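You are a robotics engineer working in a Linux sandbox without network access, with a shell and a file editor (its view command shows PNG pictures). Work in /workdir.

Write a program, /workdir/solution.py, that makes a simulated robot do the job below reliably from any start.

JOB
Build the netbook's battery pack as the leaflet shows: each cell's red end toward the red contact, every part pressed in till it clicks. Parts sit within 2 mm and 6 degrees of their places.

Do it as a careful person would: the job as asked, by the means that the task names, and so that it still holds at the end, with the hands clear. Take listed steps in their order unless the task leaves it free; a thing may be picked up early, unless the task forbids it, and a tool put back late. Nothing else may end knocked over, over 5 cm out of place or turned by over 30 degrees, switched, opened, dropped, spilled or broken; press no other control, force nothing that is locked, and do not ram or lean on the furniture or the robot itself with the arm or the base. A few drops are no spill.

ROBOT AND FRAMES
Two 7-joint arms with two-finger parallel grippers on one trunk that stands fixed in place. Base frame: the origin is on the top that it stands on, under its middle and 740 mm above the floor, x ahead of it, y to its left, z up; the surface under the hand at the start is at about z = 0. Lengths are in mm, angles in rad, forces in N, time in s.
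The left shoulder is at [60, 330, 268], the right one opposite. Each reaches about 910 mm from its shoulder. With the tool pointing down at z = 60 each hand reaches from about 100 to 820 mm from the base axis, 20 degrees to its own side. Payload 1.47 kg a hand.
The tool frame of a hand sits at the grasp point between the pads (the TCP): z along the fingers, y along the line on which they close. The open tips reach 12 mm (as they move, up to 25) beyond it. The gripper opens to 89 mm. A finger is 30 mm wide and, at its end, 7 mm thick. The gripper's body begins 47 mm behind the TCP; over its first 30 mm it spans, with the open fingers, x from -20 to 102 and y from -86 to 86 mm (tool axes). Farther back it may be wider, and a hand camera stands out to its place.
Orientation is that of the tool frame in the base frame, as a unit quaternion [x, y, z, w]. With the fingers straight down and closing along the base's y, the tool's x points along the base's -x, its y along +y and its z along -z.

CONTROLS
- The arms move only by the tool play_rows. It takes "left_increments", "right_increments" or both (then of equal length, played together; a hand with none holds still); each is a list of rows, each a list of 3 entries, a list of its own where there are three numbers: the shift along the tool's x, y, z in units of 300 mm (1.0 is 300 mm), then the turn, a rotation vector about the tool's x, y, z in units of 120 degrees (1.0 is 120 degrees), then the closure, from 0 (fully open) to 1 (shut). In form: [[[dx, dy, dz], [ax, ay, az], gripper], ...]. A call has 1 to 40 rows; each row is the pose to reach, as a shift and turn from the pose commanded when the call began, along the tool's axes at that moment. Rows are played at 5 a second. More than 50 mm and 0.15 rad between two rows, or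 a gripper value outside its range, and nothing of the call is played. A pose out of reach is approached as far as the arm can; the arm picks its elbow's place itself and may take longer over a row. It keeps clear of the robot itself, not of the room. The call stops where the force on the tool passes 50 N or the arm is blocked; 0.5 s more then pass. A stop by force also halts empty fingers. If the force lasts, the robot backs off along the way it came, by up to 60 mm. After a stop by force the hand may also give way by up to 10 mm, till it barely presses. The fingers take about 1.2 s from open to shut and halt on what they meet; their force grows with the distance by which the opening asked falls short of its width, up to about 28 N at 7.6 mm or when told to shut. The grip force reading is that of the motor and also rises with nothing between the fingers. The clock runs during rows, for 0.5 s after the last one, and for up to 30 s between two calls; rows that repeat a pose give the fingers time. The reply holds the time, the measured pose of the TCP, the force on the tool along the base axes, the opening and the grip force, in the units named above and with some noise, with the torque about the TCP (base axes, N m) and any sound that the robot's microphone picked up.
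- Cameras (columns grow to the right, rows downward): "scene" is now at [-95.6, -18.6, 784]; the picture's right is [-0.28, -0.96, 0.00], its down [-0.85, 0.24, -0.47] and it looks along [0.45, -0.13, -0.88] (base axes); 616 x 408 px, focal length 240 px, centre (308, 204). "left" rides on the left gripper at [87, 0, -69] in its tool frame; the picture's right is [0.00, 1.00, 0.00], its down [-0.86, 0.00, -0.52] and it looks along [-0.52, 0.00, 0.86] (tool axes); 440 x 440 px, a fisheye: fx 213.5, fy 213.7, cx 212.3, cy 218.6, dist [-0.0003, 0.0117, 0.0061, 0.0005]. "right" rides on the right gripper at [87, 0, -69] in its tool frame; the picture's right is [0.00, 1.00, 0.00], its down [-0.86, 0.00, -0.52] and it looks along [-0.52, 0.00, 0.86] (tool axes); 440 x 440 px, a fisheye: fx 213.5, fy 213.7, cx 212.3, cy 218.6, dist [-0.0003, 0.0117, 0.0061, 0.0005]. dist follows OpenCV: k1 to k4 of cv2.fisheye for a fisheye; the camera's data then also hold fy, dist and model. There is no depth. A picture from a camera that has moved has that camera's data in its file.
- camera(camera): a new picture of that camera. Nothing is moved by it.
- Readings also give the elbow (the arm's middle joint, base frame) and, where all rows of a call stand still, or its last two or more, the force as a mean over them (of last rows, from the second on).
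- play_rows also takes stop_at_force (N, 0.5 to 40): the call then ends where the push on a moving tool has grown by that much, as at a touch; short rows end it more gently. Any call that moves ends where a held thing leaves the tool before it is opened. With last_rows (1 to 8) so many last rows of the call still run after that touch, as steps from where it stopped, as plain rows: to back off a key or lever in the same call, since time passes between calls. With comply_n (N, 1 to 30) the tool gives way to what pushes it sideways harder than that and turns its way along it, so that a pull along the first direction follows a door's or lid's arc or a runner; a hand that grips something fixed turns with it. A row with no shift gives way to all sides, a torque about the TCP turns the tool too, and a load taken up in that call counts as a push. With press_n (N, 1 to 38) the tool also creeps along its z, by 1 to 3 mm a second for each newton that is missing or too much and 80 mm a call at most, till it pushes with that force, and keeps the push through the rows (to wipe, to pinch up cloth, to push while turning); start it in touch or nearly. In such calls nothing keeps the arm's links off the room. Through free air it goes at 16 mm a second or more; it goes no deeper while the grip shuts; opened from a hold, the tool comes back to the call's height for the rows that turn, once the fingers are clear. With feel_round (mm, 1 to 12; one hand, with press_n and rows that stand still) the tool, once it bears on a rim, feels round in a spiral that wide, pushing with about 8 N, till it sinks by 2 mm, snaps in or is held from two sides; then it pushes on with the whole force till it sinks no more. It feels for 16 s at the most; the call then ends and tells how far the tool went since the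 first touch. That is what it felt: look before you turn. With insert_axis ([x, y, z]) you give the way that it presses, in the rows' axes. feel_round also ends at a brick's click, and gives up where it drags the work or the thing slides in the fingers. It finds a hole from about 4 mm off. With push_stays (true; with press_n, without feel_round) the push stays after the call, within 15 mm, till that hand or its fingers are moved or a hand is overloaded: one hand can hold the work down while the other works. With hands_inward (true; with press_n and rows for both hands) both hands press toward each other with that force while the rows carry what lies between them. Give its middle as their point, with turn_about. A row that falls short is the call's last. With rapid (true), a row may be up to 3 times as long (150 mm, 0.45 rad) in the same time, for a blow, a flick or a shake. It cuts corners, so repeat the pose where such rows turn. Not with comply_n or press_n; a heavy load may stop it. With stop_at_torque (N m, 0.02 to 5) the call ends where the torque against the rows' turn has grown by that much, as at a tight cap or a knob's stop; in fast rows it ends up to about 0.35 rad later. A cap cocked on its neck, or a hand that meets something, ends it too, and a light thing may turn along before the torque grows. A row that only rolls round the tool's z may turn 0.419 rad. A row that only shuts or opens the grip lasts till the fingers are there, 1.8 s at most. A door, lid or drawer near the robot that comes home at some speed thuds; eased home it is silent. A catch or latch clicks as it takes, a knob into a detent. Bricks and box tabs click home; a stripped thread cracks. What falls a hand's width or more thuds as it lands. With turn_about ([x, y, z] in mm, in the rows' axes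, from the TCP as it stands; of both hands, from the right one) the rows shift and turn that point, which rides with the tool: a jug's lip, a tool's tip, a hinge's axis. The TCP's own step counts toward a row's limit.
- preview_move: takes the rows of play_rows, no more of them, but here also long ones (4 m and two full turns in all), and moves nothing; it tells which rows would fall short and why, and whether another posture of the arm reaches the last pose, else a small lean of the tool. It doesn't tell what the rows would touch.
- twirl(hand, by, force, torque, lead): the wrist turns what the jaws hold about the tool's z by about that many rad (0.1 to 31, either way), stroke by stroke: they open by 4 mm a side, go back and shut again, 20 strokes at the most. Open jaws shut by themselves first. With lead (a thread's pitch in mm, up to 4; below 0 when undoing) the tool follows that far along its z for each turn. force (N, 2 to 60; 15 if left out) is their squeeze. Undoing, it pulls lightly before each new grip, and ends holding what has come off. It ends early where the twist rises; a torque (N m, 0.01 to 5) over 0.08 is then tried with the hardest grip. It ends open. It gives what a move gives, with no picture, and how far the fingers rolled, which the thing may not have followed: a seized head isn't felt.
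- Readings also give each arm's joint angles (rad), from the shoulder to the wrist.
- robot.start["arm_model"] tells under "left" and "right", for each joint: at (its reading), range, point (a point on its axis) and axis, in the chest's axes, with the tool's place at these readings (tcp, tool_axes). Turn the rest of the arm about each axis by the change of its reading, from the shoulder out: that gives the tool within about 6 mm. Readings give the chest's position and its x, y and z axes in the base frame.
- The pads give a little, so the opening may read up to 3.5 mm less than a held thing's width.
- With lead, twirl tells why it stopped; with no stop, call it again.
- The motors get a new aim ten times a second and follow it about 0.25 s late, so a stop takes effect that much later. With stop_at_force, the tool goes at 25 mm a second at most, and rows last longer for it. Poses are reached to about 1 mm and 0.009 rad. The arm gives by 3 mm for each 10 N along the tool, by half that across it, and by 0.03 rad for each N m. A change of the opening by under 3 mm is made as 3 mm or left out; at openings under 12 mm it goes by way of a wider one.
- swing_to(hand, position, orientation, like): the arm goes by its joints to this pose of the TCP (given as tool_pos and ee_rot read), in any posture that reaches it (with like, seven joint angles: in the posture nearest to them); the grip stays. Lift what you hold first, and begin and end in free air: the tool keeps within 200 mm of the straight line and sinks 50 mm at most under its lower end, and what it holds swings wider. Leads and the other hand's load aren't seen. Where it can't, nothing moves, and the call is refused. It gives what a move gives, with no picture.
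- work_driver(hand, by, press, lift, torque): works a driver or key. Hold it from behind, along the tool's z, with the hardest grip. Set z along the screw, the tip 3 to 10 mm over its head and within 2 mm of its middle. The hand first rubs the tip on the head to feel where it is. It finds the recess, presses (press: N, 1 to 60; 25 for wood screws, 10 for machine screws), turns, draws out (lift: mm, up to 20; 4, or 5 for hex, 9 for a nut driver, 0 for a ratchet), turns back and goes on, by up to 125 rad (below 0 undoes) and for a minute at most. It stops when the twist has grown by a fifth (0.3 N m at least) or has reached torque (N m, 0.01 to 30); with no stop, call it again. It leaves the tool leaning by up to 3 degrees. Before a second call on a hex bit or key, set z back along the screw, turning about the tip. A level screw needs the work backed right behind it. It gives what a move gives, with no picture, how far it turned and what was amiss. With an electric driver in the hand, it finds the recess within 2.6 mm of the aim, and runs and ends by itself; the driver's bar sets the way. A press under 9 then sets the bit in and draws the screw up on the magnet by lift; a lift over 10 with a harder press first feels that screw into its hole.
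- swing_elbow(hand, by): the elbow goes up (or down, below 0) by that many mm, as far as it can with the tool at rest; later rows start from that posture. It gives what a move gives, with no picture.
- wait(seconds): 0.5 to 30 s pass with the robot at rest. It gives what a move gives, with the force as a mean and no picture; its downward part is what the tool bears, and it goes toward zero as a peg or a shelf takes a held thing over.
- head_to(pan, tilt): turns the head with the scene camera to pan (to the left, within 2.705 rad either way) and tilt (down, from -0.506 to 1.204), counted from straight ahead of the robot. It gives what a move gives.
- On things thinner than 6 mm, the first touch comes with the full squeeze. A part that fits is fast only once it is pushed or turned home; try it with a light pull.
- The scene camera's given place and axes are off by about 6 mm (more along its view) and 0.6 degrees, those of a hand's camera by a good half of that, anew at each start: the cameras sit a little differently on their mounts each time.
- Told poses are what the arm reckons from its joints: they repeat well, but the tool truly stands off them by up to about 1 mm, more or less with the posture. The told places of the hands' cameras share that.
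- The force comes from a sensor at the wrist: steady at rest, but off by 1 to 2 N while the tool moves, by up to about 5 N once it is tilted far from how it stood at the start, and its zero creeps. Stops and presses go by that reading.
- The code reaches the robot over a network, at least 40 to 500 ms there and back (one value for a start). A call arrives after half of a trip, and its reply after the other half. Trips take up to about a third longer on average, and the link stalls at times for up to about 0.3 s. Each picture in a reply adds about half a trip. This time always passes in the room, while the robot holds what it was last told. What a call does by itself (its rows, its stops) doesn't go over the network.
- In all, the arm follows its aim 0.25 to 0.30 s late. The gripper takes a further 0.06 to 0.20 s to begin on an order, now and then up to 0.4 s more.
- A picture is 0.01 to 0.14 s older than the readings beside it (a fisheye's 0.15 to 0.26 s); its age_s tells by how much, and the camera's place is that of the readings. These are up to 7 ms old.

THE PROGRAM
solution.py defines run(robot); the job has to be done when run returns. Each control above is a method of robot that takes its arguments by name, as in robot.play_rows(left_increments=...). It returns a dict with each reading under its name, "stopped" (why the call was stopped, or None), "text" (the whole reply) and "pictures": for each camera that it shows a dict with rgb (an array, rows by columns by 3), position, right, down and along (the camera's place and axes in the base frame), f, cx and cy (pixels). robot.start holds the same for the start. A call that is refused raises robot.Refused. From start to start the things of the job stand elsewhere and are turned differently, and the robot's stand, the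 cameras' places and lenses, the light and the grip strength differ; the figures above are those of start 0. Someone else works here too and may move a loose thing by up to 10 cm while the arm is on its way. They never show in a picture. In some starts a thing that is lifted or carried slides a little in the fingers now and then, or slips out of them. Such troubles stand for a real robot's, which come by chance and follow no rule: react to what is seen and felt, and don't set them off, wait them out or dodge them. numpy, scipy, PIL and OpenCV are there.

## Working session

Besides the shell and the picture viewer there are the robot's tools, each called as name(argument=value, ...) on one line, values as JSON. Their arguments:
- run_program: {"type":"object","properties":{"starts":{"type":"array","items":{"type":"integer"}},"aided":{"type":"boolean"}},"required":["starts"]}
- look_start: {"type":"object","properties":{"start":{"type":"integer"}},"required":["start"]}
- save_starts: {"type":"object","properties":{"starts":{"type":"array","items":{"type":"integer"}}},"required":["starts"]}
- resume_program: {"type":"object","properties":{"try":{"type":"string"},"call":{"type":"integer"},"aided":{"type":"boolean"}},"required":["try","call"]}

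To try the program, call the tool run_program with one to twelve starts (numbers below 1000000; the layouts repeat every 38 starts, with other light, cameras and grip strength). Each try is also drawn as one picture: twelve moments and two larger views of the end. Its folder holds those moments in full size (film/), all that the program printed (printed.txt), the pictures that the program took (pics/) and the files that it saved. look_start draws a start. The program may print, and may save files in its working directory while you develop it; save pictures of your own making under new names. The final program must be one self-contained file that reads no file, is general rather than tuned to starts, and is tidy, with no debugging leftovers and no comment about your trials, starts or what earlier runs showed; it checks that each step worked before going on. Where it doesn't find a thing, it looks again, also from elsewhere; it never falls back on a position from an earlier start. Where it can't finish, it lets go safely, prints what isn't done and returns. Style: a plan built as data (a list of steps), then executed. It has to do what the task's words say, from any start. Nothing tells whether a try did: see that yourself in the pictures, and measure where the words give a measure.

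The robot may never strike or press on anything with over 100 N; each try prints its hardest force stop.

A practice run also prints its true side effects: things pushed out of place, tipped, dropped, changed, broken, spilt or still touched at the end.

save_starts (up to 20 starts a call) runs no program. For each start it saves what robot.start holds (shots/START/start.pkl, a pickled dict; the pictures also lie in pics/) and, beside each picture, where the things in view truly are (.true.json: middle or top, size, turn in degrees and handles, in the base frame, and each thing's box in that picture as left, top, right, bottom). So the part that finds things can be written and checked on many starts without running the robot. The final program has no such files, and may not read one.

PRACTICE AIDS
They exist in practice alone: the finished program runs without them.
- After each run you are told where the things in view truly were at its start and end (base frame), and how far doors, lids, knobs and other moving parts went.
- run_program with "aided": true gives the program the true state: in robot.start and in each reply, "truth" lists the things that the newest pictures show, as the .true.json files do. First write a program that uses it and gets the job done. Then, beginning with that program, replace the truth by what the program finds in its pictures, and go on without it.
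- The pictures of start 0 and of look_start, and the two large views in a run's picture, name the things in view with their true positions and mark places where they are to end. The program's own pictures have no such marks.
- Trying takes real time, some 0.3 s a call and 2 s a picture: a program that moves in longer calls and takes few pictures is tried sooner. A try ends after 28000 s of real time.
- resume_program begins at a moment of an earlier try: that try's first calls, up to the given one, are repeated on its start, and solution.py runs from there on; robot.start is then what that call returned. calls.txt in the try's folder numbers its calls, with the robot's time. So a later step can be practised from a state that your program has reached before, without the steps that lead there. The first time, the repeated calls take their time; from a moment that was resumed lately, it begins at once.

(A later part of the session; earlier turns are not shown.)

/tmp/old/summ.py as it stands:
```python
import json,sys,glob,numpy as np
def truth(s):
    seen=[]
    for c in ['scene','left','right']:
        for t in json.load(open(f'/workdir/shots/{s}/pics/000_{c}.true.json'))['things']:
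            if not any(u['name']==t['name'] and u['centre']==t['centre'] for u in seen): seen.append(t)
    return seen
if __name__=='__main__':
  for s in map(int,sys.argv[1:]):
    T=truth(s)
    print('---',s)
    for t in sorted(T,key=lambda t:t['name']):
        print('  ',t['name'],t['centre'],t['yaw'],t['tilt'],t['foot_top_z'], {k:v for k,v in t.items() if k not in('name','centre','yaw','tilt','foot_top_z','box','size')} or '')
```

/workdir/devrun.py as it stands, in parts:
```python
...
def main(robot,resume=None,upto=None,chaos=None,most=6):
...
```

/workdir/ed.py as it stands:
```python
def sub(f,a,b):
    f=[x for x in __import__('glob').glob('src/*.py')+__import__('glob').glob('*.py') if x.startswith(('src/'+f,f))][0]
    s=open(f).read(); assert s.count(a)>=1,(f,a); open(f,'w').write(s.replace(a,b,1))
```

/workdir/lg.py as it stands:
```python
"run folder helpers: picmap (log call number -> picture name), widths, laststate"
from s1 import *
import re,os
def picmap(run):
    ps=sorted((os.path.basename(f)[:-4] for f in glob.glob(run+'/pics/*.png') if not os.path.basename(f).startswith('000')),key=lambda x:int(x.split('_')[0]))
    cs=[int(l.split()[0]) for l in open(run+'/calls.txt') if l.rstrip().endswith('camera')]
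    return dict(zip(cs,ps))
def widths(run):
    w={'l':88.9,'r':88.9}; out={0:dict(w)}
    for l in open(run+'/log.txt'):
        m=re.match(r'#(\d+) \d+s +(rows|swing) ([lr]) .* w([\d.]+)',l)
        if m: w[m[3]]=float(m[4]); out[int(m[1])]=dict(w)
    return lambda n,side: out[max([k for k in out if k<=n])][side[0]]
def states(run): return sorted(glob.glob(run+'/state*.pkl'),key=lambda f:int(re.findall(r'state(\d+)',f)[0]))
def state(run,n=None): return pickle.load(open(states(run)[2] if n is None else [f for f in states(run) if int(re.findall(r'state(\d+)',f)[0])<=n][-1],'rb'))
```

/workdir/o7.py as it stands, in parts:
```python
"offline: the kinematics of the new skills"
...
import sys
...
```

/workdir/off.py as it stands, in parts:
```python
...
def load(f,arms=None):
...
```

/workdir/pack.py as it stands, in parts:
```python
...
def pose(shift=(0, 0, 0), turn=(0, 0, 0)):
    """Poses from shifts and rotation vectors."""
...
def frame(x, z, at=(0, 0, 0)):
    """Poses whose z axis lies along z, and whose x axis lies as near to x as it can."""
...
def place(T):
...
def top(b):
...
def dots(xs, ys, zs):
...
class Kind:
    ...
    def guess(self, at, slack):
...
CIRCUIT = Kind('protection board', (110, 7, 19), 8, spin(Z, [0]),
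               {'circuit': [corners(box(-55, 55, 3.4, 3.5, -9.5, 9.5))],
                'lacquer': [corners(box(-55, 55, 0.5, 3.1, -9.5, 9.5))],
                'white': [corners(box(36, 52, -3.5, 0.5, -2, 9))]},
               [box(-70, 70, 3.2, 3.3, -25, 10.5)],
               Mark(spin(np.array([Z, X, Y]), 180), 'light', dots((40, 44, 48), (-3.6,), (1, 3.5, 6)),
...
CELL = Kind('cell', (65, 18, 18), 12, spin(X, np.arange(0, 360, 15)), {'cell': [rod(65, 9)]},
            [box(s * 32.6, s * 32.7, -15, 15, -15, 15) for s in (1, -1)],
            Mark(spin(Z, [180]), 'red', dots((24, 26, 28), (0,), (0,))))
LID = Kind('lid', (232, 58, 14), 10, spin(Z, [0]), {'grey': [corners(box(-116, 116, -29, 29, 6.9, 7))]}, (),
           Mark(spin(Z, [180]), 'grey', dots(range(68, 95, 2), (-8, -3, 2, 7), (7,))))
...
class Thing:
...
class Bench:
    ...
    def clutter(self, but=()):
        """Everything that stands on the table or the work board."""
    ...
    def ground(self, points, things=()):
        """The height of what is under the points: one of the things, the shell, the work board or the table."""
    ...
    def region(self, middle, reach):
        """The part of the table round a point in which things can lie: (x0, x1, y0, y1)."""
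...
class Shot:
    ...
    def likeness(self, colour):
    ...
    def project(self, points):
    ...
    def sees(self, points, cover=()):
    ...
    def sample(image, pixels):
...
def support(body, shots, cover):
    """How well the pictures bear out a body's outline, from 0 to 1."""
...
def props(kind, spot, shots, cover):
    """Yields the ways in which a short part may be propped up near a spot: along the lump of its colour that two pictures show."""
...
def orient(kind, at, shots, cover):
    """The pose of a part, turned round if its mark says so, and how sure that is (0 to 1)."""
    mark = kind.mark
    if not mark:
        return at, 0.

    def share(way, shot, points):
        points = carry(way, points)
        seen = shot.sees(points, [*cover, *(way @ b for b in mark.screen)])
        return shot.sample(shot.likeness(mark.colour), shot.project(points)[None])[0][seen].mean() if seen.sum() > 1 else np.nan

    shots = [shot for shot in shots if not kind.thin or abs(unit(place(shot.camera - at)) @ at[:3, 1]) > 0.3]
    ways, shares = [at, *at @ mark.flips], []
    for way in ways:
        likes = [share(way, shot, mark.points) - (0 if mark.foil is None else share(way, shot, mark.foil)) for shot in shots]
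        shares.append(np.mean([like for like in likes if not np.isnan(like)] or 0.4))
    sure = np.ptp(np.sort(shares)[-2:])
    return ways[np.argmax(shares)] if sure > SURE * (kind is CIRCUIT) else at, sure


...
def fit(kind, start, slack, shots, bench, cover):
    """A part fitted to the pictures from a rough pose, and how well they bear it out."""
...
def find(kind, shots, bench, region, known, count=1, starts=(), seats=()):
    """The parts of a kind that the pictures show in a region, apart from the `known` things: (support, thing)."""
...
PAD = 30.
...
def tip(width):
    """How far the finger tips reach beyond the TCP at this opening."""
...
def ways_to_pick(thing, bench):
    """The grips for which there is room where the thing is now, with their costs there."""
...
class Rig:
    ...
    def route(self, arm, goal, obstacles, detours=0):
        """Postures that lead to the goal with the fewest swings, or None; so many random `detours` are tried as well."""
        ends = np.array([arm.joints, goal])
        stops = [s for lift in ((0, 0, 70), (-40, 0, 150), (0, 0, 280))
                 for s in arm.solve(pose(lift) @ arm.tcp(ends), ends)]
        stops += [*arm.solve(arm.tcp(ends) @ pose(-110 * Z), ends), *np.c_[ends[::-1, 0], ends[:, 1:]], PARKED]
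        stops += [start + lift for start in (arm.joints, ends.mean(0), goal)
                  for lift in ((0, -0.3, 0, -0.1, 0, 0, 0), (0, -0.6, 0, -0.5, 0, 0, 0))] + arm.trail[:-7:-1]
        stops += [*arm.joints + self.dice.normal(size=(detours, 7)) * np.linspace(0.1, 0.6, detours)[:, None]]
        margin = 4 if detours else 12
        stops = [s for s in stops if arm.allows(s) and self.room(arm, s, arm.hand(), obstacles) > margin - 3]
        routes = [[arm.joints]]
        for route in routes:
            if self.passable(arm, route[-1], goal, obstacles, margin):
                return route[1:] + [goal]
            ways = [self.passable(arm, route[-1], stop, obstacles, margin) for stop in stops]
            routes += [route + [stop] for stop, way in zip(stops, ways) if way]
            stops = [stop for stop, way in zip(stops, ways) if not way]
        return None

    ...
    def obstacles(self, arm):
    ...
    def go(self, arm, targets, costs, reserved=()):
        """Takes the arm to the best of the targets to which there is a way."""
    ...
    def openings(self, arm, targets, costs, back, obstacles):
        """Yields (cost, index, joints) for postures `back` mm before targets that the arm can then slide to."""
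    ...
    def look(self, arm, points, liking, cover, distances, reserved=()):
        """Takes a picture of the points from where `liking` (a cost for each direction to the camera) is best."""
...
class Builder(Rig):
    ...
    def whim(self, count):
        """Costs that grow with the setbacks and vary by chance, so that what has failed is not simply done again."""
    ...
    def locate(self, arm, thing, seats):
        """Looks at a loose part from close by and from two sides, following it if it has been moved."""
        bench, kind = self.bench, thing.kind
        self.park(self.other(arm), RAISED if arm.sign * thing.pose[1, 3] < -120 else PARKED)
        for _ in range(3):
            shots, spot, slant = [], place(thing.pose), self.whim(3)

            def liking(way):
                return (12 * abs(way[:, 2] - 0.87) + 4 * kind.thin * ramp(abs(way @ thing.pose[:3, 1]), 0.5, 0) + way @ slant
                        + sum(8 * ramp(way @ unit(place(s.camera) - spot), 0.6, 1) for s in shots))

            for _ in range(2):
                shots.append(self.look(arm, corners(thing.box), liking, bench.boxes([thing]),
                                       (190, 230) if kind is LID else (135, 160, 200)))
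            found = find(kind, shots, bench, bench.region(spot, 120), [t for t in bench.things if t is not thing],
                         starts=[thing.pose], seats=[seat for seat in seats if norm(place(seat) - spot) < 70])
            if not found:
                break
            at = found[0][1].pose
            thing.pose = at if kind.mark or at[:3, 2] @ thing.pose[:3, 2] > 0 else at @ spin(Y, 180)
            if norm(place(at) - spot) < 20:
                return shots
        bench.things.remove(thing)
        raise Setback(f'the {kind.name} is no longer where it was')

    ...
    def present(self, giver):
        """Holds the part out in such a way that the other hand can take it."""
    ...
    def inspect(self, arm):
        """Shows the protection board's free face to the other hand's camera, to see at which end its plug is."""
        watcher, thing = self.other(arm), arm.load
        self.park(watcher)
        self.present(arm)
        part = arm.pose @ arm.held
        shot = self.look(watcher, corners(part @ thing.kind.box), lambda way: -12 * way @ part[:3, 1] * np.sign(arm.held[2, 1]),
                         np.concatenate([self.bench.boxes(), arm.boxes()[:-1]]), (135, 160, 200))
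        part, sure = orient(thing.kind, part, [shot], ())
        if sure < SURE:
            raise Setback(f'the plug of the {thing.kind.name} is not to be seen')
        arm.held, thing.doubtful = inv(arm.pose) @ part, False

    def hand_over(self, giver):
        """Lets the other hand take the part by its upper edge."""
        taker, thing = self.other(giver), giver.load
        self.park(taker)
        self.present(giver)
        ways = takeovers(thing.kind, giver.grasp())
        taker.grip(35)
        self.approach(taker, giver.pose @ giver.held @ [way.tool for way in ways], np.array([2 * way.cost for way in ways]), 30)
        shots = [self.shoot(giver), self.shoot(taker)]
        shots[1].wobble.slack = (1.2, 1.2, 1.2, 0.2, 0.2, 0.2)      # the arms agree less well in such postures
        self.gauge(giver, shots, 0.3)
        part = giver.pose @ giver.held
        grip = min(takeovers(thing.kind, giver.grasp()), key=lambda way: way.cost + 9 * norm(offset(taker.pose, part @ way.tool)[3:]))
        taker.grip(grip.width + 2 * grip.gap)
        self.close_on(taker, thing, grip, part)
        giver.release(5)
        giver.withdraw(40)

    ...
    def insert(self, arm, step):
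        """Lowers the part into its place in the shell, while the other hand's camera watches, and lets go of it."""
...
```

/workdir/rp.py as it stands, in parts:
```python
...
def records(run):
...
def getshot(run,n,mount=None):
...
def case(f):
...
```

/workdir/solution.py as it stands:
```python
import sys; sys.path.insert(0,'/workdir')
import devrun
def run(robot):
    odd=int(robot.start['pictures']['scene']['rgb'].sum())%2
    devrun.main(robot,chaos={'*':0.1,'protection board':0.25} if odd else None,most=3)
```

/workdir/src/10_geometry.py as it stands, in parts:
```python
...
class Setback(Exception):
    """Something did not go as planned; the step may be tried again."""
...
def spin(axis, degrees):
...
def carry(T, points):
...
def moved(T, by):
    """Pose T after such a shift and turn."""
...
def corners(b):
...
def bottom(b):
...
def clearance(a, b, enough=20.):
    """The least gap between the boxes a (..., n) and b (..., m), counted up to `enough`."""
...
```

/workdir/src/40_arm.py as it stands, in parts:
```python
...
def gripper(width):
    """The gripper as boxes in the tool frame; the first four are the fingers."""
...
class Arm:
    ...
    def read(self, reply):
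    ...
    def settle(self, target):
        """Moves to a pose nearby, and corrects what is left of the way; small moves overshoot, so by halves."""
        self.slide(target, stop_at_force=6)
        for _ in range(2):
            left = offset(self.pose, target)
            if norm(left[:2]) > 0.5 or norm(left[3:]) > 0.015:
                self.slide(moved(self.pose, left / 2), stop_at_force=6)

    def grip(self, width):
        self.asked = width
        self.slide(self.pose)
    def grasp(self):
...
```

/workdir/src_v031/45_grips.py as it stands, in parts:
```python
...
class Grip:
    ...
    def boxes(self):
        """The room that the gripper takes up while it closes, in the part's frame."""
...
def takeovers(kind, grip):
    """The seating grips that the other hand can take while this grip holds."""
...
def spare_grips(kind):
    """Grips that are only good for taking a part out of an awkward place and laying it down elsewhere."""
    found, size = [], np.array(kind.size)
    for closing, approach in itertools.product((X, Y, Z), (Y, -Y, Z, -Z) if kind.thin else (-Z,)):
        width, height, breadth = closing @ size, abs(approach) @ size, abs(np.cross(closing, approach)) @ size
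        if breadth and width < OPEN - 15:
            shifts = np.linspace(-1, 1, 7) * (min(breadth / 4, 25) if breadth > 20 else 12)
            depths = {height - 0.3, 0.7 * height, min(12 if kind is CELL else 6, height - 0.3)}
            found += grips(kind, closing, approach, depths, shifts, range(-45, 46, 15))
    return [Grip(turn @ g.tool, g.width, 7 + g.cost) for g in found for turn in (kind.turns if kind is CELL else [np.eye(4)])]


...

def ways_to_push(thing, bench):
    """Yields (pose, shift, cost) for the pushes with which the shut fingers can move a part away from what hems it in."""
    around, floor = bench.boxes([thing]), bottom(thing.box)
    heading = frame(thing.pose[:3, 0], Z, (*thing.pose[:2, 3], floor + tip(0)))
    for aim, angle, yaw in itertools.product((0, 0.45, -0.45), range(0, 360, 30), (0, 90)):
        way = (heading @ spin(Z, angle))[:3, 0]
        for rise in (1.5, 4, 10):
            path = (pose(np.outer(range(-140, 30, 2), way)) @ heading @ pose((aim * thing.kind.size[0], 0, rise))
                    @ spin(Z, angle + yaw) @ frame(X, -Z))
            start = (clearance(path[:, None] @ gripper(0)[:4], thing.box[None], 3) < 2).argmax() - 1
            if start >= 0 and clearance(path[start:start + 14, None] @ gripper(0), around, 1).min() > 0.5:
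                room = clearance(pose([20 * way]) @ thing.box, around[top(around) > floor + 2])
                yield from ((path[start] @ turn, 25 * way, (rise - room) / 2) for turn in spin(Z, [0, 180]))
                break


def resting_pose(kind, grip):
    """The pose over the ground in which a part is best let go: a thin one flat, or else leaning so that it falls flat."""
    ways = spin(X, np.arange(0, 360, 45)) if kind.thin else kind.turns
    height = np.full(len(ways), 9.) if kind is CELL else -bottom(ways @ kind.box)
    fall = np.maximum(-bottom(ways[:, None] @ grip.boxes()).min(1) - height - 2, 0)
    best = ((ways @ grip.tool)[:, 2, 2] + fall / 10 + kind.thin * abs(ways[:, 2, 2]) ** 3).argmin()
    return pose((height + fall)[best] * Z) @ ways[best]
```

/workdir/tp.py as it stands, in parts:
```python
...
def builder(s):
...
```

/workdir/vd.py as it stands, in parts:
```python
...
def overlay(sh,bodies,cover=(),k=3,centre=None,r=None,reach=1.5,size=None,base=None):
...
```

View /tmp/a.png

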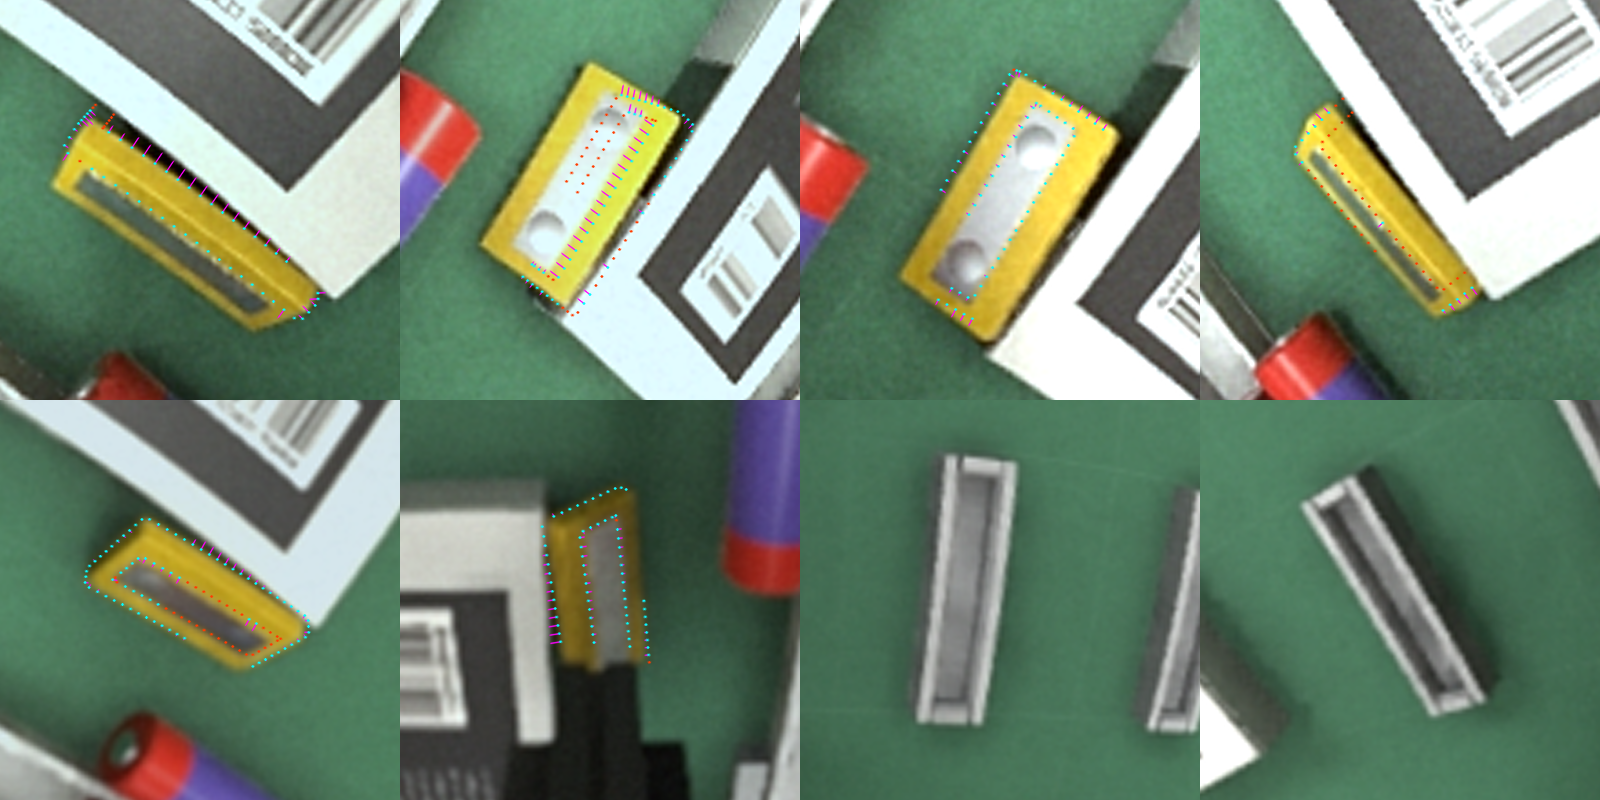

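```bash
cd /workdir; export OMP_NUM_THREADS=1 OPENBLAS_NUM_THREADS=1; cat > l3.py <<'E'
from rp import *
import pack
ims=[]
for n in (317,323,331):
    args,T=case(f'runs/031_start138/find{n}_yel.pkl'); kind,S,B,region,known,count,starts,seats=args
    cover=B.clutter([t for t in B.things if t not in known])
    print([(place(t.pose),t.pose[:3,0],t.pose[:3,2]) for t in known if t.kind is LID])
    at=frame((-0.07,1,0),(0.73,0.05,0.68),(401,-39,20))
    sc,t=fit(kind,at,(5,5,5,20,20,20),S,B,cover); g=kind.guess(t.pose,())
    print(n,round(sc,2),place(t.pose),t.pose[:3,2],[round(support(g,[s],cover),2) for s in S],[round(support(kind.guess(at,()),[s],cover),2) for s in S])
    for st,sl in props(kind,np.array([401.,-39,17]),S,cover):
        sc,t2=fit(kind,st,sl,S,B,cover); print('    ',place(st),st[:3,2],'->',round(sc,2),place(t2.pose),t2.pose[:3,2])
    ims+=[overlay(s,[g],cover,centre=place(at),r=50,size=400) for s in S]
cv2.imwrite('/tmp/a.png',np.vstack([np.hstack(ims[i:i+3]) for i in range(0,len(ims),3)])[...,::-1])
E
python3 l3.py
```

```text
[(array([440.12,  55.46,  19.67]), array([ 0., -1., -0.]), array([-0.01, -0.  ,  1.  ]))]
317 0.32 [401.85 -39.03  20.23] [0.67 0.06 0.74] [np.float64(0.27), np.float64(0.56)] [np.float64(0.35), np.float64(0.49)]
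     [402.84 -33.68  19.18] [-0.2  -0.46 -0.87] -> 0.15 [404.69 -38.16  18.34] [-0.22 -0.12 -0.97]
     [402.84 -33.68  19.18] [-0.81 -0.4  -0.42] -> 0.24 [403.88 -38.32  18.27] [-0.49 -0.04 -0.87]
     [402.84 -33.68  19.18] [-0.96 -0.1   0.27] -> 0.27 [401.66 -39.04  19.18] [-0.89 -0.05 -0.45]
     [402.84 -33.68  19.18] [-0.54  0.25  0.8 ] -> 0.09 [402.41 -38.01  20.99] [-0.13  0.32  0.94]
[(array([440.12,  55.46,  19.67]), array([ 0., -1., -0.]), array([-0.01, -0.  ,  1.  ]))]
323 0.32 [401.63 -38.75  19.72] [0.65 0.06 0.76] [np.float64(0.61), np.float64(0.23)] [np.float64(0.59), np.float64(0.29)]
     [402.97 -34.99  20.18] [-0.36 -0.37 -0.86] -> 0.18 [403.21 -38.64  18.43] [-0.42 -0.12 -0.9 ]
     [402.97 -34.99  20.18] [-0.9  -0.31 -0.31] -> 0.31 [401.67 -38.75  19.68] [-0.66 -0.07 -0.74]
     [402.97 -34.99  20.18] [-0.91 -0.08  0.41] -> 0.18 [403.67 -37.97  12.29] [-0.96 -0.07 -0.26]
     [402.97 -34.99  20.18] [-0.39  0.21  0.9 ] -> 0.13 [406.32 -37.97  15.04] [-0.26  0.32  0.91]
[(array([440.12,  55.46,  19.67]), array([ 0., -1., -0.]), array([-0.01, -0.  ,  1.  ]))]
331 0.28 [402.08 -37.55  22.8 ] [0.8  0.04 0.6 ] [np.float64(0.36), np.float64(0.41)] [np.float64(0.22), np.float64(0.46)]
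     [405.82 -39.55  19.28] [-0.24  0.84  0.49] -> 0.13 [407.92 -42.51  17.49] [-0.26  0.89  0.37]
     [405.82 -39.55  19.28] [-0.85  0.43  0.29] -> 0.12 [401.89 -37.3   19.5 ] [-0.77  0.46  0.44]
     [405.82 -39.55  19.28] [-0.97 -0.23 -0.08] -> 0.08 [400.96 -41.07  13.14] [-0.89  0.31  0.33]
     [405.82 -39.55  19.28] [-0.52 -0.75 -0.4 ] -> 0.14 [406.69 -36.04  21.22] [-0.1  -0.66 -0.75]
```

View /tmp/a.png

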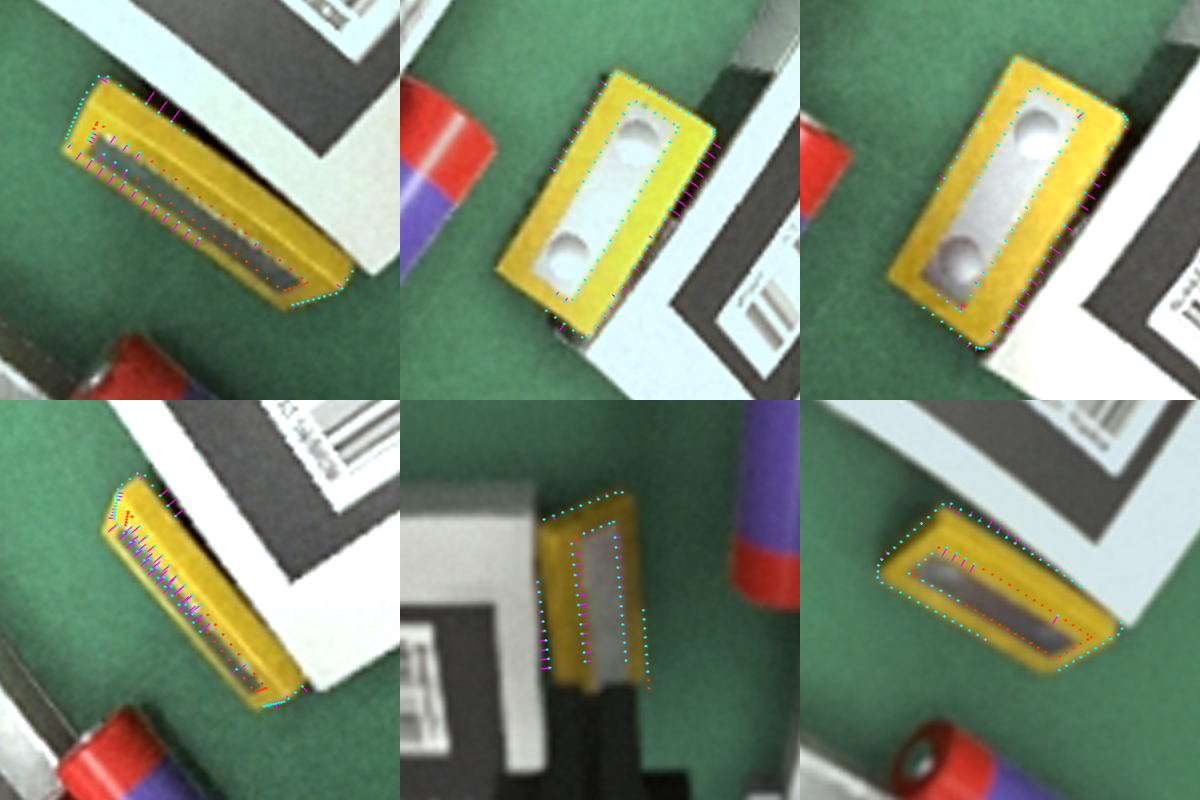

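```bash
cd /workdir; export OMP_NUM_THREADS=1 OPENBLAS_NUM_THREADS=1; python3 - <<'E'
from ed import sub
# orient: the foil counts by its brighter points
sub('30','''    def share(way, shot, points):
        points = carry(way, points)
        seen = shot.sees(points, [*cover, *(way @ b for b in mark.screen)])
        return shot.sample(shot.likeness(mark.colour), shot.project(points)[None])[0][seen].mean() if seen.sum() > 1 else np.nan
''','''    def share(way, shot, points, measure=np.mean):
        points = carry(way, points)
        seen = shot.sees(points, [*cover, *(way @ b for b in mark.screen)])
        return measure(shot.sample(shot.likeness(mark.colour), shot.project(points)[None])[0][seen]) if seen.sum() > 1 else np.nan
''')
sub('30','''share(way, shot, mark.foil))''','''share(way, shot, mark.foil, partial(np.quantile, q=0.7)))''')
# locate
sub('60','''        for _ in range(3):
            shots, spot, slant = [], place(thing.pose), self.whim(3)
''','''        for _ in range(3):
            shots, found, spot, slant = [], [], place(thing.pose), self.whim(3)
''')
sub('60','''            for _ in range(2):
                shots.append(self.look(arm, corners(thing.box), liking, bench.boxes([thing]),
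                                       (190, 230) if kind is LID else (135, 160, 200)))
            found = find(kind, shots, bench, bench.region(spot, 120), [t for t in bench.things if t is not thing],
                         starts=[thing.pose], seats=[seat for seat in seats if norm(place(seat) - spot) < 70])
            if not found:
''','''            while len(shots) < 4 and not (found and found[0][0] > 0.42):
                shots.append(self.look(arm, corners(thing.box), liking, bench.boxes([thing]),
                                       (190, 230) if kind is LID else (135, 160, 200)))
                if len(shots) > 1:
                    found = find(kind, shots, bench, bench.region(spot, 120), [t for t in bench.things if t is not thing],
                                 starts=[thing.pose], seats=[seat for seat in seats if norm(place(seat) - spot) < 70])
            if not found:
''')
sub('60','"""Looks at a loose part from close by and from two sides, following it if it has been moved."""','"""Looks at a loose part from close by and from two or more sides, following it if it has been moved."""')
# inspect
sub('60','''        self.present(arm)
        part = arm.pose @ arm.held
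        shot =''','''        turns = spin(Z, range(-30, 31, 30))[:, None] @ frame(X, (0, -arm.sign, -0.3)) @ spin(Z, range(0, 360, 90))
        targets = pose(carry(self.bench.board, dots((-90, -10), (-100, 0, 100), (130, 170))))[:, None] @ turns.reshape(-1, 4, 4)
        if not self.go(arm, targets.reshape(-1, 4, 4), self.whim(targets.size // 16)):
            raise Setback(f'the {arm.side} hand finds no place to show the {thing.kind.name}')
        part = arm.pose @ arm.held
        shot =''')
sub('60','''        self.present(giver)
        ways = takeovers(thing.kind, giver.grasp())
        taker.grip(35)
''','''        taker.grip(35)
        self.present(giver)
        ways = takeovers(thing.kind, giver.grasp())
''')
sub('50','for lift in ((0, 0, 70), (-40, 0, 150), (0, 0, 280))','for lift in ((0, 0, 25), (0, 0, 70), (-40, 0, 150), (0, 0, 280))')
s=open('src/45_grips.py').read(); a=s.index('def ways_to_push(')
s=s[:a]+'''def ways_to_push(thing, bench):
    """Yields (pose, shift, cost) for the pushes with which the shut fingers can move a part away from what hems it in."""
    around, floor = bench.boxes([thing]), bottom(thing.box)
    heading = frame(thing.pose[:3, 2 * (abs(thing.pose[2, 0]) > 0.7)], Z, (*thing.pose[:2, 3], floor + tip(0)))
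    for face, aim, skew, (yaw, stand) in itertools.product(
            heading @ spin(Z, range(0, 360, 90)), (0, 0.8, -0.8), (0, 35, -35), ((0, PAD / 2 + 2), (90, 10))):
        depth, breadth = abs(inv(face) @ thing.box)[:2, :3].sum(1)
        way = (face @ spin(Z, skew))[:3, 0]
        for rise in (1.5, 4, 10):
            start = face @ pose((-depth - stand, aim * breadth, rise)) @ spin(Z, yaw) @ frame(X, -Z)
            path = pose(np.outer(range(0, 26, 5), way))[:, None] @ start @ gripper(0)
            if floor + rise < top(thing.box) - 2 and clearance(path, around, 1).min() > 0.5:
                room = clearance(pose([20 * way]) @ thing.box, around[top(around) > floor + 2])
                yield from ((start @ turn, 25 * way, (rise - room) / 2 + abs(skew) / 35) for turn in spin(Z, [0, 180]))
                break


def resting_pose(kind, grip):
    """The pose over the ground in which a part is best let go: a thin one flat, or else leaning so that it falls flat."""
    ways = (spin(Y, [0, 45, -45])[:, None] @ spin(X, range(0, 360, 45))).reshape(-1, 4, 4) if kind.thin else kind.turns
    height = np.full(len(ways), 9.) if kind is CELL else -bottom(ways @ kind.box)
    fall = np.maximum(-bottom(ways[:, None] @ grip.boxes()).min(1) - height - 2, 0)
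    best = ((ways @ grip.tool)[:, 2, 2] + fall / 10 + kind.thin * (abs(ways[:, 2, 2]) ** 3 + abs(ways[:, 2, 0]))).argmin()
    return pose((height + fall)[best] * Z) @ ways[best]
'''
open('src/45_grips.py','w').write(s)
sub('45','(Y, -Y, Z, -Z) if kind.thin else (-Z,)','(X, -X, Y, -Y, Z, -Z) if kind.thin else (-Z,)')
sub('45','depths = {height - 0.3, 0.7 * height, min(12 if kind is CELL else 6, height - 0.3)}','depths = {min(depth, height - 0.3, 20) for depth in (height, 0.7 * height, 12 if kind is CELL else 6)}')
E
./build.sh; python3 o7.py 0 | cut -c1-900; cat > i3.py <<'E'
"orient on all PCB-in-hand shots"
from rp import *
for run in sorted(glob.glob('runs/031*')):
    R,pm=records(run); out=[]
    for n,r in R.items():
        if r['held'] and r['held'][0][0]=='protection board':
            at=r['held'][0][1]; t,s=orient(CIRCUIT,at,[getshot(run,n)],()); out.append(f"{n}{r['side'][0]}:{'' if t is at else 'FLIP'}{s:.2f}")
    print(run[-3:],*out)
E
python3 i3.py
```

```text
black contact 593 0.4 pushes 144 -0.5 0.2s
yellow contact 155 4.8 pushes 62 -6.6 0.1s
yellow contact 391 2.4 pushes 144 -9.2 0.1s
red contact 28 6.5 pushes 20 3.3 0.1s
protection board 180 3.2 pushes 64 -7.2 0.1s
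blade connector 1560 3.9 pushes 0 0 0.1s
black contact {('lift', np.float64(0.0), np.float64(-1.0), 0): 85, ('lift', np.float64(0.0), np.float64(-0.9), 0): 4, ('seat', np.float64(0.7), np.float64(-0.7), 0): 20, ('spare', np.float64(0.0), np.float64(-1.0), 0): 102, ('spare', np.float64(0.0), np.float64(-0.9), 0): 43, ('spare', np.float64(0.0), np.float64(-0.7), 0): 46, ('spare', np.float64(0.0), np.float64(-0.7), 4): 2, ('spare', np.float64(0.0), np.float64(-0.5), 0): 1, ('spare', np.float64(0.5), np.float64(-0.9), 0): 108, ('spare', np.float64(0.5), np.float64(-0.8), 0): 48, ('spare', np.float64(0.7), np.float64(-1.0), 0): 49, ('spare', np.float64(0.7), np.float64(-1.0), 4): 3, ('spare', np.float64(0.7), np.float64(-0.9), 0): 29, ('spare', np.float64(0.7), np.float64(-0.9), 4): 7, ('spare', np.float64(0.7), np.float64(-0.7), 0): 44, ('spare', np.float64(0.7), np.float64(-0.7), 4): 30, ('spare', np.float64(0.7), np.float64(-0.6)
protection board {('lift', np.float64(0.0), np.float64(-1.0), 0): 292, ('lift', np.float64(0.0), np.float64(-0.9), 0): 100, ('seat', np.float64(0.7), np.float64(-0.7), 0): 17, ('spare', np.float64(0.0), np.float64(-1.0), 0): 128, ('spare', np.float64(0.0), np.float64(-0.9), 0): 85, ('spare', np.float64(0.0), np.float64(-0.7), 0): 63, ('spare', np.float64(0.0), np.float64(-0.7), 4): 20, ('spare', np.float64(0.0), np.float64(-0.5), 0): 4, ('spare', np.float64(0.5), np.float64(-0.9), 0): 110, ('spare', np.float64(0.5), np.float64(-0.8), 0): 49, ('spare', np.float64(0.7), np.float64(-0.7), 0): 28, ('spare', np.float64(0.7), np.float64(-0.7), 4): 28, ('spare', np.float64(0.7), np.float64(-0.6), 0): 18, ('spare', np.float64(0.7), np.float64(-0.6), 4): 18, ('spare', np.float64(1.0), np.float64(-1.0), 0): 28}
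blade connector {('lift', np.float64(0.0), np.float64(-1.0), 0): 93, ('lift', np.float64(0.0), np.float64(-0.9), 0): 13, ('seat', np.float64(0.7), np.float64(-0.7), 0): 20, ('spare', np.float64(0.0), np.float64(-1.0), 0): 187, ('spare', np.float64(0.0), np.float64(-0.9), 0): 85, ('spare', np.float64(0.0), np.float64(-0.7), 0): 78, ('spare', np.float64(0.0), np.float64(-0.7), 4): 12, ('spare', np.float64(0.0), np.float64(-0.5), 0): 2, ('spare', np.float64(0.5), np.float64(-0.9), 0): 102, ('spare', np.float64(0.5), np.float64(-0.8), 0): 49, ('spare', np.float64(0.7), np.float64(-1.0), 0): 66, ('spare', np.float64(0.7), np.float64(-1.0), 4): 4, ('spare', np.float64(0.7), np.float64(-0.9), 0): 30, ('spare', np.float64(0.7), np.float64(-0.9), 4): 6, ('spare', np.float64(0.7), np.float64(-0.7), 0): 50, ('spare', np.float64(0.7), np.float64(-0.7), 4): 34, ('spare', np.float64(0.7), np.float64(-
cell {('seat', 0, np.float64(-1.0), -4): 136, ('seat', 0, np.float64(-1.0), 0): 136, ('spare', 0, np.float64(-1.0), -4): 2160, ('spare', 0, np.float64(-1.0), 0): 912, ('spare', 0, np.float64(-0.9), -4): 336, ('spare', 0, np.float64(-0.9), 0): 336, ('spare', 0, np.float64(-0.7), -4): 280, ('spare', 0, np.float64(-0.7), 0): 336, ('spare', 0, np.float64(-0.7), 4): 56}
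lid {('seat', 0, np.float64(-1.0), 0): 21, ('spare', 0, np.float64(-1.0), 0): 42, ('spare', 0, np.float64(-0.9), 0): 28, ('spare', 0, np.float64(-0.7), 0): 18, ('spare', 0, np.float64(-0.7), 4): 5, ('spare', 0, np.float64(-0.7), 8): 5}
114 186r:0.90 193l:0.00 195r:0.00 207l:0.00 209r:0.00
115 70l:0.00 72r:0.00
122 70r:FLIP0.86 79l:0.00 81r:0.00 95l:0.00 97r:0.00
124 69r:0.00 76r:0.00 83r:0.00 124l:0.97 130r:0.00 132l:0.00 138r:0.00 140l:0.00 154r:FLIP0.28 156l:0.00 162r:0.00 164l:0.00
130 67r:1.06 73l:0.21 75r:0.00 90l:0.00 92r:0.00
132 69r:0.81 75l:0.00 77r:0.00 89l:0.00 91r:0.00
138 71r:0.70 79l:0.00 81r:0.00 93l:0.00 95r:0.00
146 66r:FLIP0.77 74l:0.00 76r:0.00 88l:0.00 90r:0.00
148 71r:1.00 80l:0.00 82r:0.00 94l:0.00 96r:0.00
149 67r:0.65 74l:0.00 76r:0.00 89l:0.00 91r:0.00
```

```bash
cd /workdir; export OMP_NUM_THREADS=1 OPENBLAS_NUM_THREADS=1; cat > o9.py <<'E'
"map of where a dropped part can be got at: layout kind"
from tp import *
import sys
b=builder(int(sys.argv[1])); B=b.bench; kind=dict(c=CELL,l=LINK,p=CIRCUIT)[sys.argv[2]]; B.things=[t for t in B.things if t.kind is LID]; rng=np.random.default_rng(1)
print(place(B.board),place(B.leaflet))
for a in b.arms: a.joints=RAISED.copy(); a.pose=a.tcp(RAISED)
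for x in (660,600,540,500,160,130,100,60,20,-20):
    line=f'{x:4d} '
    for y in range(560,-561,-40):
        p=np.array([x,y,0.]); t=Thing(kind,pose(p+Z*(B.ground(p)+min(kind.size)/2))@spin(Z,rng.uniform(0,360))@spin(X,90*kind.thin))
        if clearance(t.box[None],B.boxes()[2:],1)<0: line+='#'; continue
        B.things.append(t); W=ways_to_pick(t,B); c='.' if W else 'o'
        if W:
            T=t.pose@[w.tool for w in W]; C=np.array([w.cost for w in W])
            for a in sorted(b.arms,key=lambda a:norm(p-a.shoulder)):
                if next(b.openings(a,T,2*C,40,b.obstacles(a)[:-1]),None): c=a.side[0]; break
        B.things.pop(); line+=c
    print(line,flush=True)
E
(timeout 560 python3 o9.py 34 c > /tmp/m1.txt 2>&1 &); timeout 560 python3 o9.py 34 l > /tmp/m2.txt 2>&1; sleep 5; cat /tmp/m1.txt /tmp/m2.txt
```

```text
[340. -95.   0.] [519.51 -62.39   0.  ]
 660 ##llllllllloooooooooorrrrrrrr
[340. -95.   0.] [519.51 -62.39   0.  ]
 660 ##llllllloooooooooooooorrrrrr
 600 #olllllllloooooooooooorrrrrrr
 540 #ollllllllo#########o#rrrrrrr
 500 ##lllllllll#l#########rrrrrrr
 160 ##.l.rrrlllllllrrrrrrrlrlrrrr
 130 ##...##.lllllllrrrrrlr##.rrrr
 100 #o...###rllllllrrrrrr###.rrrr
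  60 ##..####..llr###rrrr.####rrrr
  20 ##...###.lllr###lrrl.####.rrr
 -20 ##....#...lr.###.lrlr.##.rrrr
```

```bash
cd /workdir; cat > wrap_resume.py <<'E'
import sys,glob,pickle,re; sys.path.insert(0,'/workdir')
import numpy as np, devrun
CASES={'031_start148/state1116':12,'031_start146/state389':6,'031_start114/state48':1,'031_start124/state63':1,'031_start138/state309':5}
def run(robot):
    now=np.r_[robot.start['left_joint angles'],robot.start['right_joint angles']]
    def far(c): return abs(np.concatenate([a[1] for a in pickle.load(open(f'/workdir/runs/{c}.pkl','rb'))['arms']])-now).max()
    c=min(CASES,key=far); print(c,far(c))
    devrun.main(robot,resume=f'/workdir/runs/{c}.pkl',upto=CASES[c])
E
cp wrap_resume.py solution.py; for r in 114 124 138 146 148; do ls runs/031_start$r | grep -E '^state' | sed 's/state//;s/.pkl//' | sort -n | head -12 | tr '\n' ' '; echo; done; ls runs/031_start138/state309.pkl runs/031_start146/state389.pkl; grep -n "" runs/031_start148/calls.txt | sed -n '1114,1119p'; grep -v "s    " runs/031_start114/log.txt | sed -n '16,40p' | cut -c1-150
```

```text
0 61 78 92 101 110 124 135 143 156 182 186 
0 63 69 78 85 89 104 105 120 124 132 147 
0 65 71 87 110 126 143 172 191 204 227 247 
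0 62 66 67 68 82 106 122 135 184 200 205 
0 64 71 88 110 129 133 148 153 171 192 208 
runs/031_start138/state309.pkl
runs/031_start146/state389.pkl
1114:1114 2090.2 s camera
1115:1115 2094.5 s play_rows
1116:1116 2100.0 s swing_to
1117:1117 2107.3 s swing_to
1118:1118 2111.4 s swing_to
1119:1119 2113.5 s swing_to
#48 85s   find protection board 0.52 [266.4, 253.0, 3.8] x[1.0, 0.05, 0.0] z[0.05, -1.0, -0.01] err[0.4, 0.0, 0.8] true yaw3.0 tilt90 34s
#48 85s locate left 
#54 122s   find protection board 0.73 [267.2, 253.1, 3.1] x[1.0, 0.05, -0.01] z[0.05, -1.0, -0.0] err[1.2, 0.1, 0.1] true yaw3.0 tilt90 1s
#54 122s nudge left 
#61 136s ===== protection board cpu 118
#61 136s locate left 
#69 150s   find protection board 0.61 [252.6, 253.0, 3.6] x[1.0, 0.05, -0.0] z[0.05, -1.0, 0.01] err[0.6, 0.0, 0.6] true yaw3.0 tilt90 1s
#69 150s nudge left 
#78 164s ===== protection board cpu 122
#78 164s locate left 
#85 174s   find protection board 0.67 [238.0, 252.4, 3.7] x[1.0, 0.04, 0.0] z[0.04, -1.0, -0.02] err[1.0, -0.6, 0.7] true yaw3.0 tilt90 1s
#85 174s nudge left 
#92 187s ===== protection board cpu 125
#92 187s locate left 
#100 198s   find protection board 0.55 [222.0, 251.4, 3.5] x[1.0, 0.06, -0.0] z[0.06, -1.0, -0.0] err[1.0, -0.6, 0.5] true yaw3.0 tilt90 2s
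#100 198s nudge left 
#101 202s SETBACK nudge the left hand cannot get there
#101 202s back_off 
#101 202s ===== protection board cpu 130
#101 202s locate left 
#108 214s   find protection board 0.58 [222.0, 252.0, 2.7] x[1.0, 0.05, 0.0] z[0.05, -1.0, -0.0] err[1.0, -0.0, -0.3] true yaw3.0 tilt90 3s
#108 214s nudge left 
#109 218s SETBACK nudge the left hand cannot get there
#109 218s back_off 
#110 221s ===== protection board cpu 136
```

```bash
cd /workdir; sed -i 's#031_start114/state48#031_start114/state61#' wrap_resume.py; cp wrap_resume.py solution.py
```

```text
(no output)
```

resume_program(try="031_start114", call=61, aided=true)

```text
start 114: the program crashed; ended at 136 s after 0 calls; force stops 0; side effects: none; picture: runs/032_start114/film.png
truly, at the start (base frame, mm): black contact middle [365.0, 25.0, 25.0], turned -90.0 degrees; link contact middle [255.0, 8.0, 15.0], turned -149.0 degrees; link contact middle [385.0, 228.0, 15.0], turned 90.0 degrees; red contact middle [333.0, 157.0, 15.0], turned 36.0 degrees; lithium cell middle [374.0, -340.0, 26.0], turned -90.0 degrees; lithium cell middle [452.0, -419.0, 18.0], turned 176.0 degrees; lithium cell middle [299.0, -340.0, 26.0], turned -90.0 degrees; lithium cell middle [250.0, -508.0, 21.0], turned 130.0 degrees; lithium cell middle [156.0, -35.0, 21.0], turned 74.0 degrees; lithium cell middle [169.0, -514.0, 21.0], turned -15.0 degrees; protection board middle [266.0, 253.0, 3.0], turned 3.0 degrees; blade connector middle [127.0, 38.0, 3.0], turned 90.0 degrees; battery lid middle [390.0, -145.0, 19.0], turned -90.0 degrees; battery leaflet middle [565.0, -130.0, 133.0], turned -90.0 degrees; battery shell middle [280.0, -145.0, 23.0], turned -90.0 degrees; green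 work board middle [290.0, -145.0, 10.0], turned -90.0 degrees
truly, at the end (base frame, mm): black contact middle [365.0, 25.0, 25.0], turned -90.0 degrees; link contact middle [255.0, 8.0, 15.0], turned -149.0 degrees; link contact middle [385.0, 228.0, 15.0], turned 90.0 degrees; red contact middle [333.0, 157.0, 15.0], turned 36.0 degrees; lithium cell middle [374.0, -340.0, 26.0], turned -90.0 degrees; lithium cell middle [452.0, -419.0, 18.0], turned 176.0 degrees; lithium cell middle [299.0, -340.0, 26.0], turned -90.0 degrees; lithium cell middle [250.0, -508.0, 21.0], turned 130.0 degrees; lithium cell middle [156.0, -35.0, 21.0], turned 74.0 degrees; lithium cell middle [169.0, -514.0, 21.0], turned -15.0 degrees; protection board middle [252.0, 253.0, 3.0], turned 3.0 degrees; blade connector middle [127.0, 38.0, 3.0], turned 90.0 degrees; battery lid middle [390.0, -145.0, 19.0], turned -90.0 degrees; green work board middle [290.0, -145.0, 10.0], turned -90.0 degrees; battery shell middle [280.0, -145.0, 23.0], turned -90.0 degrees
031_start114/state61 0.0
Traceback (most recent call last):
  File "solution.py", line 8, in run
    devrun.main(robot,resume=f'/workdir/runs/{c}.pkl',upto=CASES[c])
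    ~~~~~~~~~~~^^^^^^^^^^^^^^^^^^^^^^^^^^^^^^^^^^^^^^^^^^^^^^^^^^^^^
  File "/workdir/devrun.py", line 104, in main
    G.chaos,G.most,G.rng=chaos,most,np.random.default_rng(int(robot.start['pictures']['scene']['rgb'].sum()))
                                                              ~~~~~~~~~~~~~~~~~~~~~~~^^^^^^^^^
KeyError: 'scene'
```

resume_program(try="031_start146", call=389, aided=true)

```text
start 146: the program crashed; ended at 706 s after 0 calls; force stops 0; side effects: none; picture: runs/033_start146/film.png
truly, at the start (base frame, mm): black contact middle [415.0, 125.0, 25.0], turned -90.0 degrees; link contact middle [342.0, 97.0, 15.0], turned -116.0 degrees; link contact middle [423.0, 331.0, 15.0], turned 65.0 degrees; red contact middle [487.0, 273.0, 15.0], turned -12.0 degrees; lithium cell middle [424.0, -240.0, 26.0], turned -90.0 degrees; lithium cell middle [472.0, -376.0, 21.0], turned 27.0 degrees; lithium cell middle [380.0, -182.0, 21.0], turned 179.0 degrees; lithium cell middle [313.0, -387.0, 21.0], turned 50.0 degrees; lithium cell middle [244.0, -138.0, 21.0], turned 37.0 degrees; lithium cell middle [216.0, -386.0, 21.0], turned -98.0 degrees; protection board middle [435.0, 207.0, 15.0], turned -169.0 degrees; blade connector middle [264.0, 252.0, 15.0], turned -174.0 degrees; battery lid middle [420.0, -41.0, 19.0], turned -82.0 degrees; battery leaflet middle [605.0, -45.0, 133.0], turned -90.0 degrees; battery shell middle [330.0, -45.0, 23.0], turned -90.0 degrees; green work board middle [340.0, -45.0, 10.0], turned -90.0 degrees
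truly, at the end (base frame, mm): black contact middle [335.0, 62.0, 24.0], turned 91.0 degrees; link contact middle [374.0, 6.0, 32.0], turned -125.0 degrees; link contact middle [423.0, 331.0, 15.0], turned 65.0 degrees; red contact middle [336.0, -152.0, 24.0], turned 90.0 degrees; lithium cell middle [424.0, -240.0, 26.0], turned -90.0 degrees; lithium cell middle [472.0, -376.0, 21.0], turned 27.0 degrees; lithium cell middle [380.0, -182.0, 21.0], turned 179.0 degrees; lithium cell middle [313.0, -387.0, 21.0], turned 50.0 degrees; lithium cell middle [244.0, -138.0, 21.0], turned 37.0 degrees; lithium cell middle [216.0, -386.0, 21.0], turned -98.0 degrees; protection board middle [308.0, -20.0, 24.0], turned -90.0 degrees; blade connector middle [308.0, -117.0, 24.0], turned 90.0 degrees; battery lid middle [420.0, -41.0, 19.0], turned -82.0 degrees; battery shell middle [330.0, -45.0, 23.0], turned -90.0 degrees; green work board middle [340.0, -45.0, 10.0], turned -90.0 degrees; battery leaflet middle [605.0, -45.0, 133.0], turned -90.0 degrees
031_start146/state389 0.0
Traceback (most recent call last):
  File "solution.py", line 8, in run
    devrun.main(robot,resume=f'/workdir/runs/{c}.pkl',upto=CASES[c])
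    ~~~~~~~~~~~^^^^^^^^^^^^^^^^^^^^^^^^^^^^^^^^^^^^^^^^^^^^^^^^^^^^^
  File "/workdir/devrun.py", line 104, in main
    G.chaos,G.most,G.rng=chaos,most,np.random.default_rng(int(robot.start['pictures']['scene']['rgb'].sum()))
                                                              ~~~~~~~~~~~~~~~~~~~~~~~^^^^^^^^^
KeyError: 'scene'
```

resume_program(try="031_start148", call=1116, aided=true)

```text
start 148: the program crashed; ended at 2100 s after 0 calls; force stops 0; side effects: none; picture: runs/034_start148/film.png
truly, at the start (base frame, mm): black contact middle [355.0, 82.0, 15.0], turned -166.0 degrees; link contact middle [394.0, 45.0, 15.0], turned 100.0 degrees; link contact middle [315.0, 265.0, 15.0], turned -93.0 degrees; red contact middle [296.0, 226.0, 15.0], turned -103.0 degrees; lithium cell middle [417.0, -221.0, 21.0], turned 0.0 degrees; lithium cell middle [481.0, -422.0, 21.0], turned 161.0 degrees; lithium cell middle [349.0, -290.0, 26.0], turned -90.0 degrees; lithium cell middle [316.0, -446.0, 21.0], turned 94.0 degrees; lithium cell middle [174.0, -154.0, 17.0], turned 166.0 degrees; lithium cell middle [158.0, -310.0, 9.0], turned 117.0 degrees; protection board middle [414.0, 291.0, 14.0], turned 88.0 degrees; blade connector middle [177.0, -22.0, 10.0], turned 156.0 degrees; battery lid middle [440.0, -95.0, 19.0], turned -90.0 degrees; battery shell middle [330.0, -95.0, 23.0], turned -90.0 degrees; battery leaflet middle [612.0, -64.0, 133.0], turned -91.0 degrees; green work board middle [340.0, -95.0, 10.0], turned -90.0 degrees
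truly, at the end (base frame, mm): black contact middle [336.0, 12.0, 24.0], turned -90.0 degrees; link contact middle [335.0, -131.0, 24.0], turned 90.0 degrees; link contact middle [335.0, -60.0, 24.0], turned -90.0 degrees; red contact middle [334.0, -203.0, 24.0], turned -90.0 degrees; lithium cell middle [417.0, -221.0, 21.0], turned 0.0 degrees; lithium cell middle [347.0, -24.0, 23.0], turned -90.0 degrees; lithium cell middle [346.0, -167.0, 23.0], turned -90.0 degrees; lithium cell middle [325.0, -24.0, 23.0], turned -90.0 degrees; lithium cell middle [116.0, -285.0, 9.0], turned -51.0 degrees; lithium cell middle [346.0, -96.0, 23.0], turned -90.0 degrees; protection board middle [308.0, -70.0, 24.0], turned -91.0 degrees; blade connector middle [307.0, -167.0, 24.0], turned 90.0 degrees; battery lid middle [440.0, -95.0, 19.0], turned -90.0 degrees
031_start148/state1116 0.0
Traceback (most recent call last):
  File "solution.py", line 8, in run
    devrun.main(robot,resume=f'/workdir/runs/{c}.pkl',upto=CASES[c])
    ~~~~~~~~~~~^^^^^^^^^^^^^^^^^^^^^^^^^^^^^^^^^^^^^^^^^^^^^^^^^^^^^
  File "/workdir/devrun.py", line 104, in main
    G.chaos,G.most,G.rng=chaos,most,np.random.default_rng(int(robot.start['pictures']['scene']['rgb'].sum()))
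                                                              ~~~~~~~~~~~~~~~~~~~~~~~^^^^^^^^^
KeyError: 'scene'
```

```bash
cd /workdir; sed -i "s/int(robot.start\['pictures'\]\['scene'\]\['rgb'\].sum()))/0 if resume else int(robot.start['pictures']['scene']['rgb'].sum()))/" devrun.py; python3 -c "import devrun"
```

```text
(no output)
```

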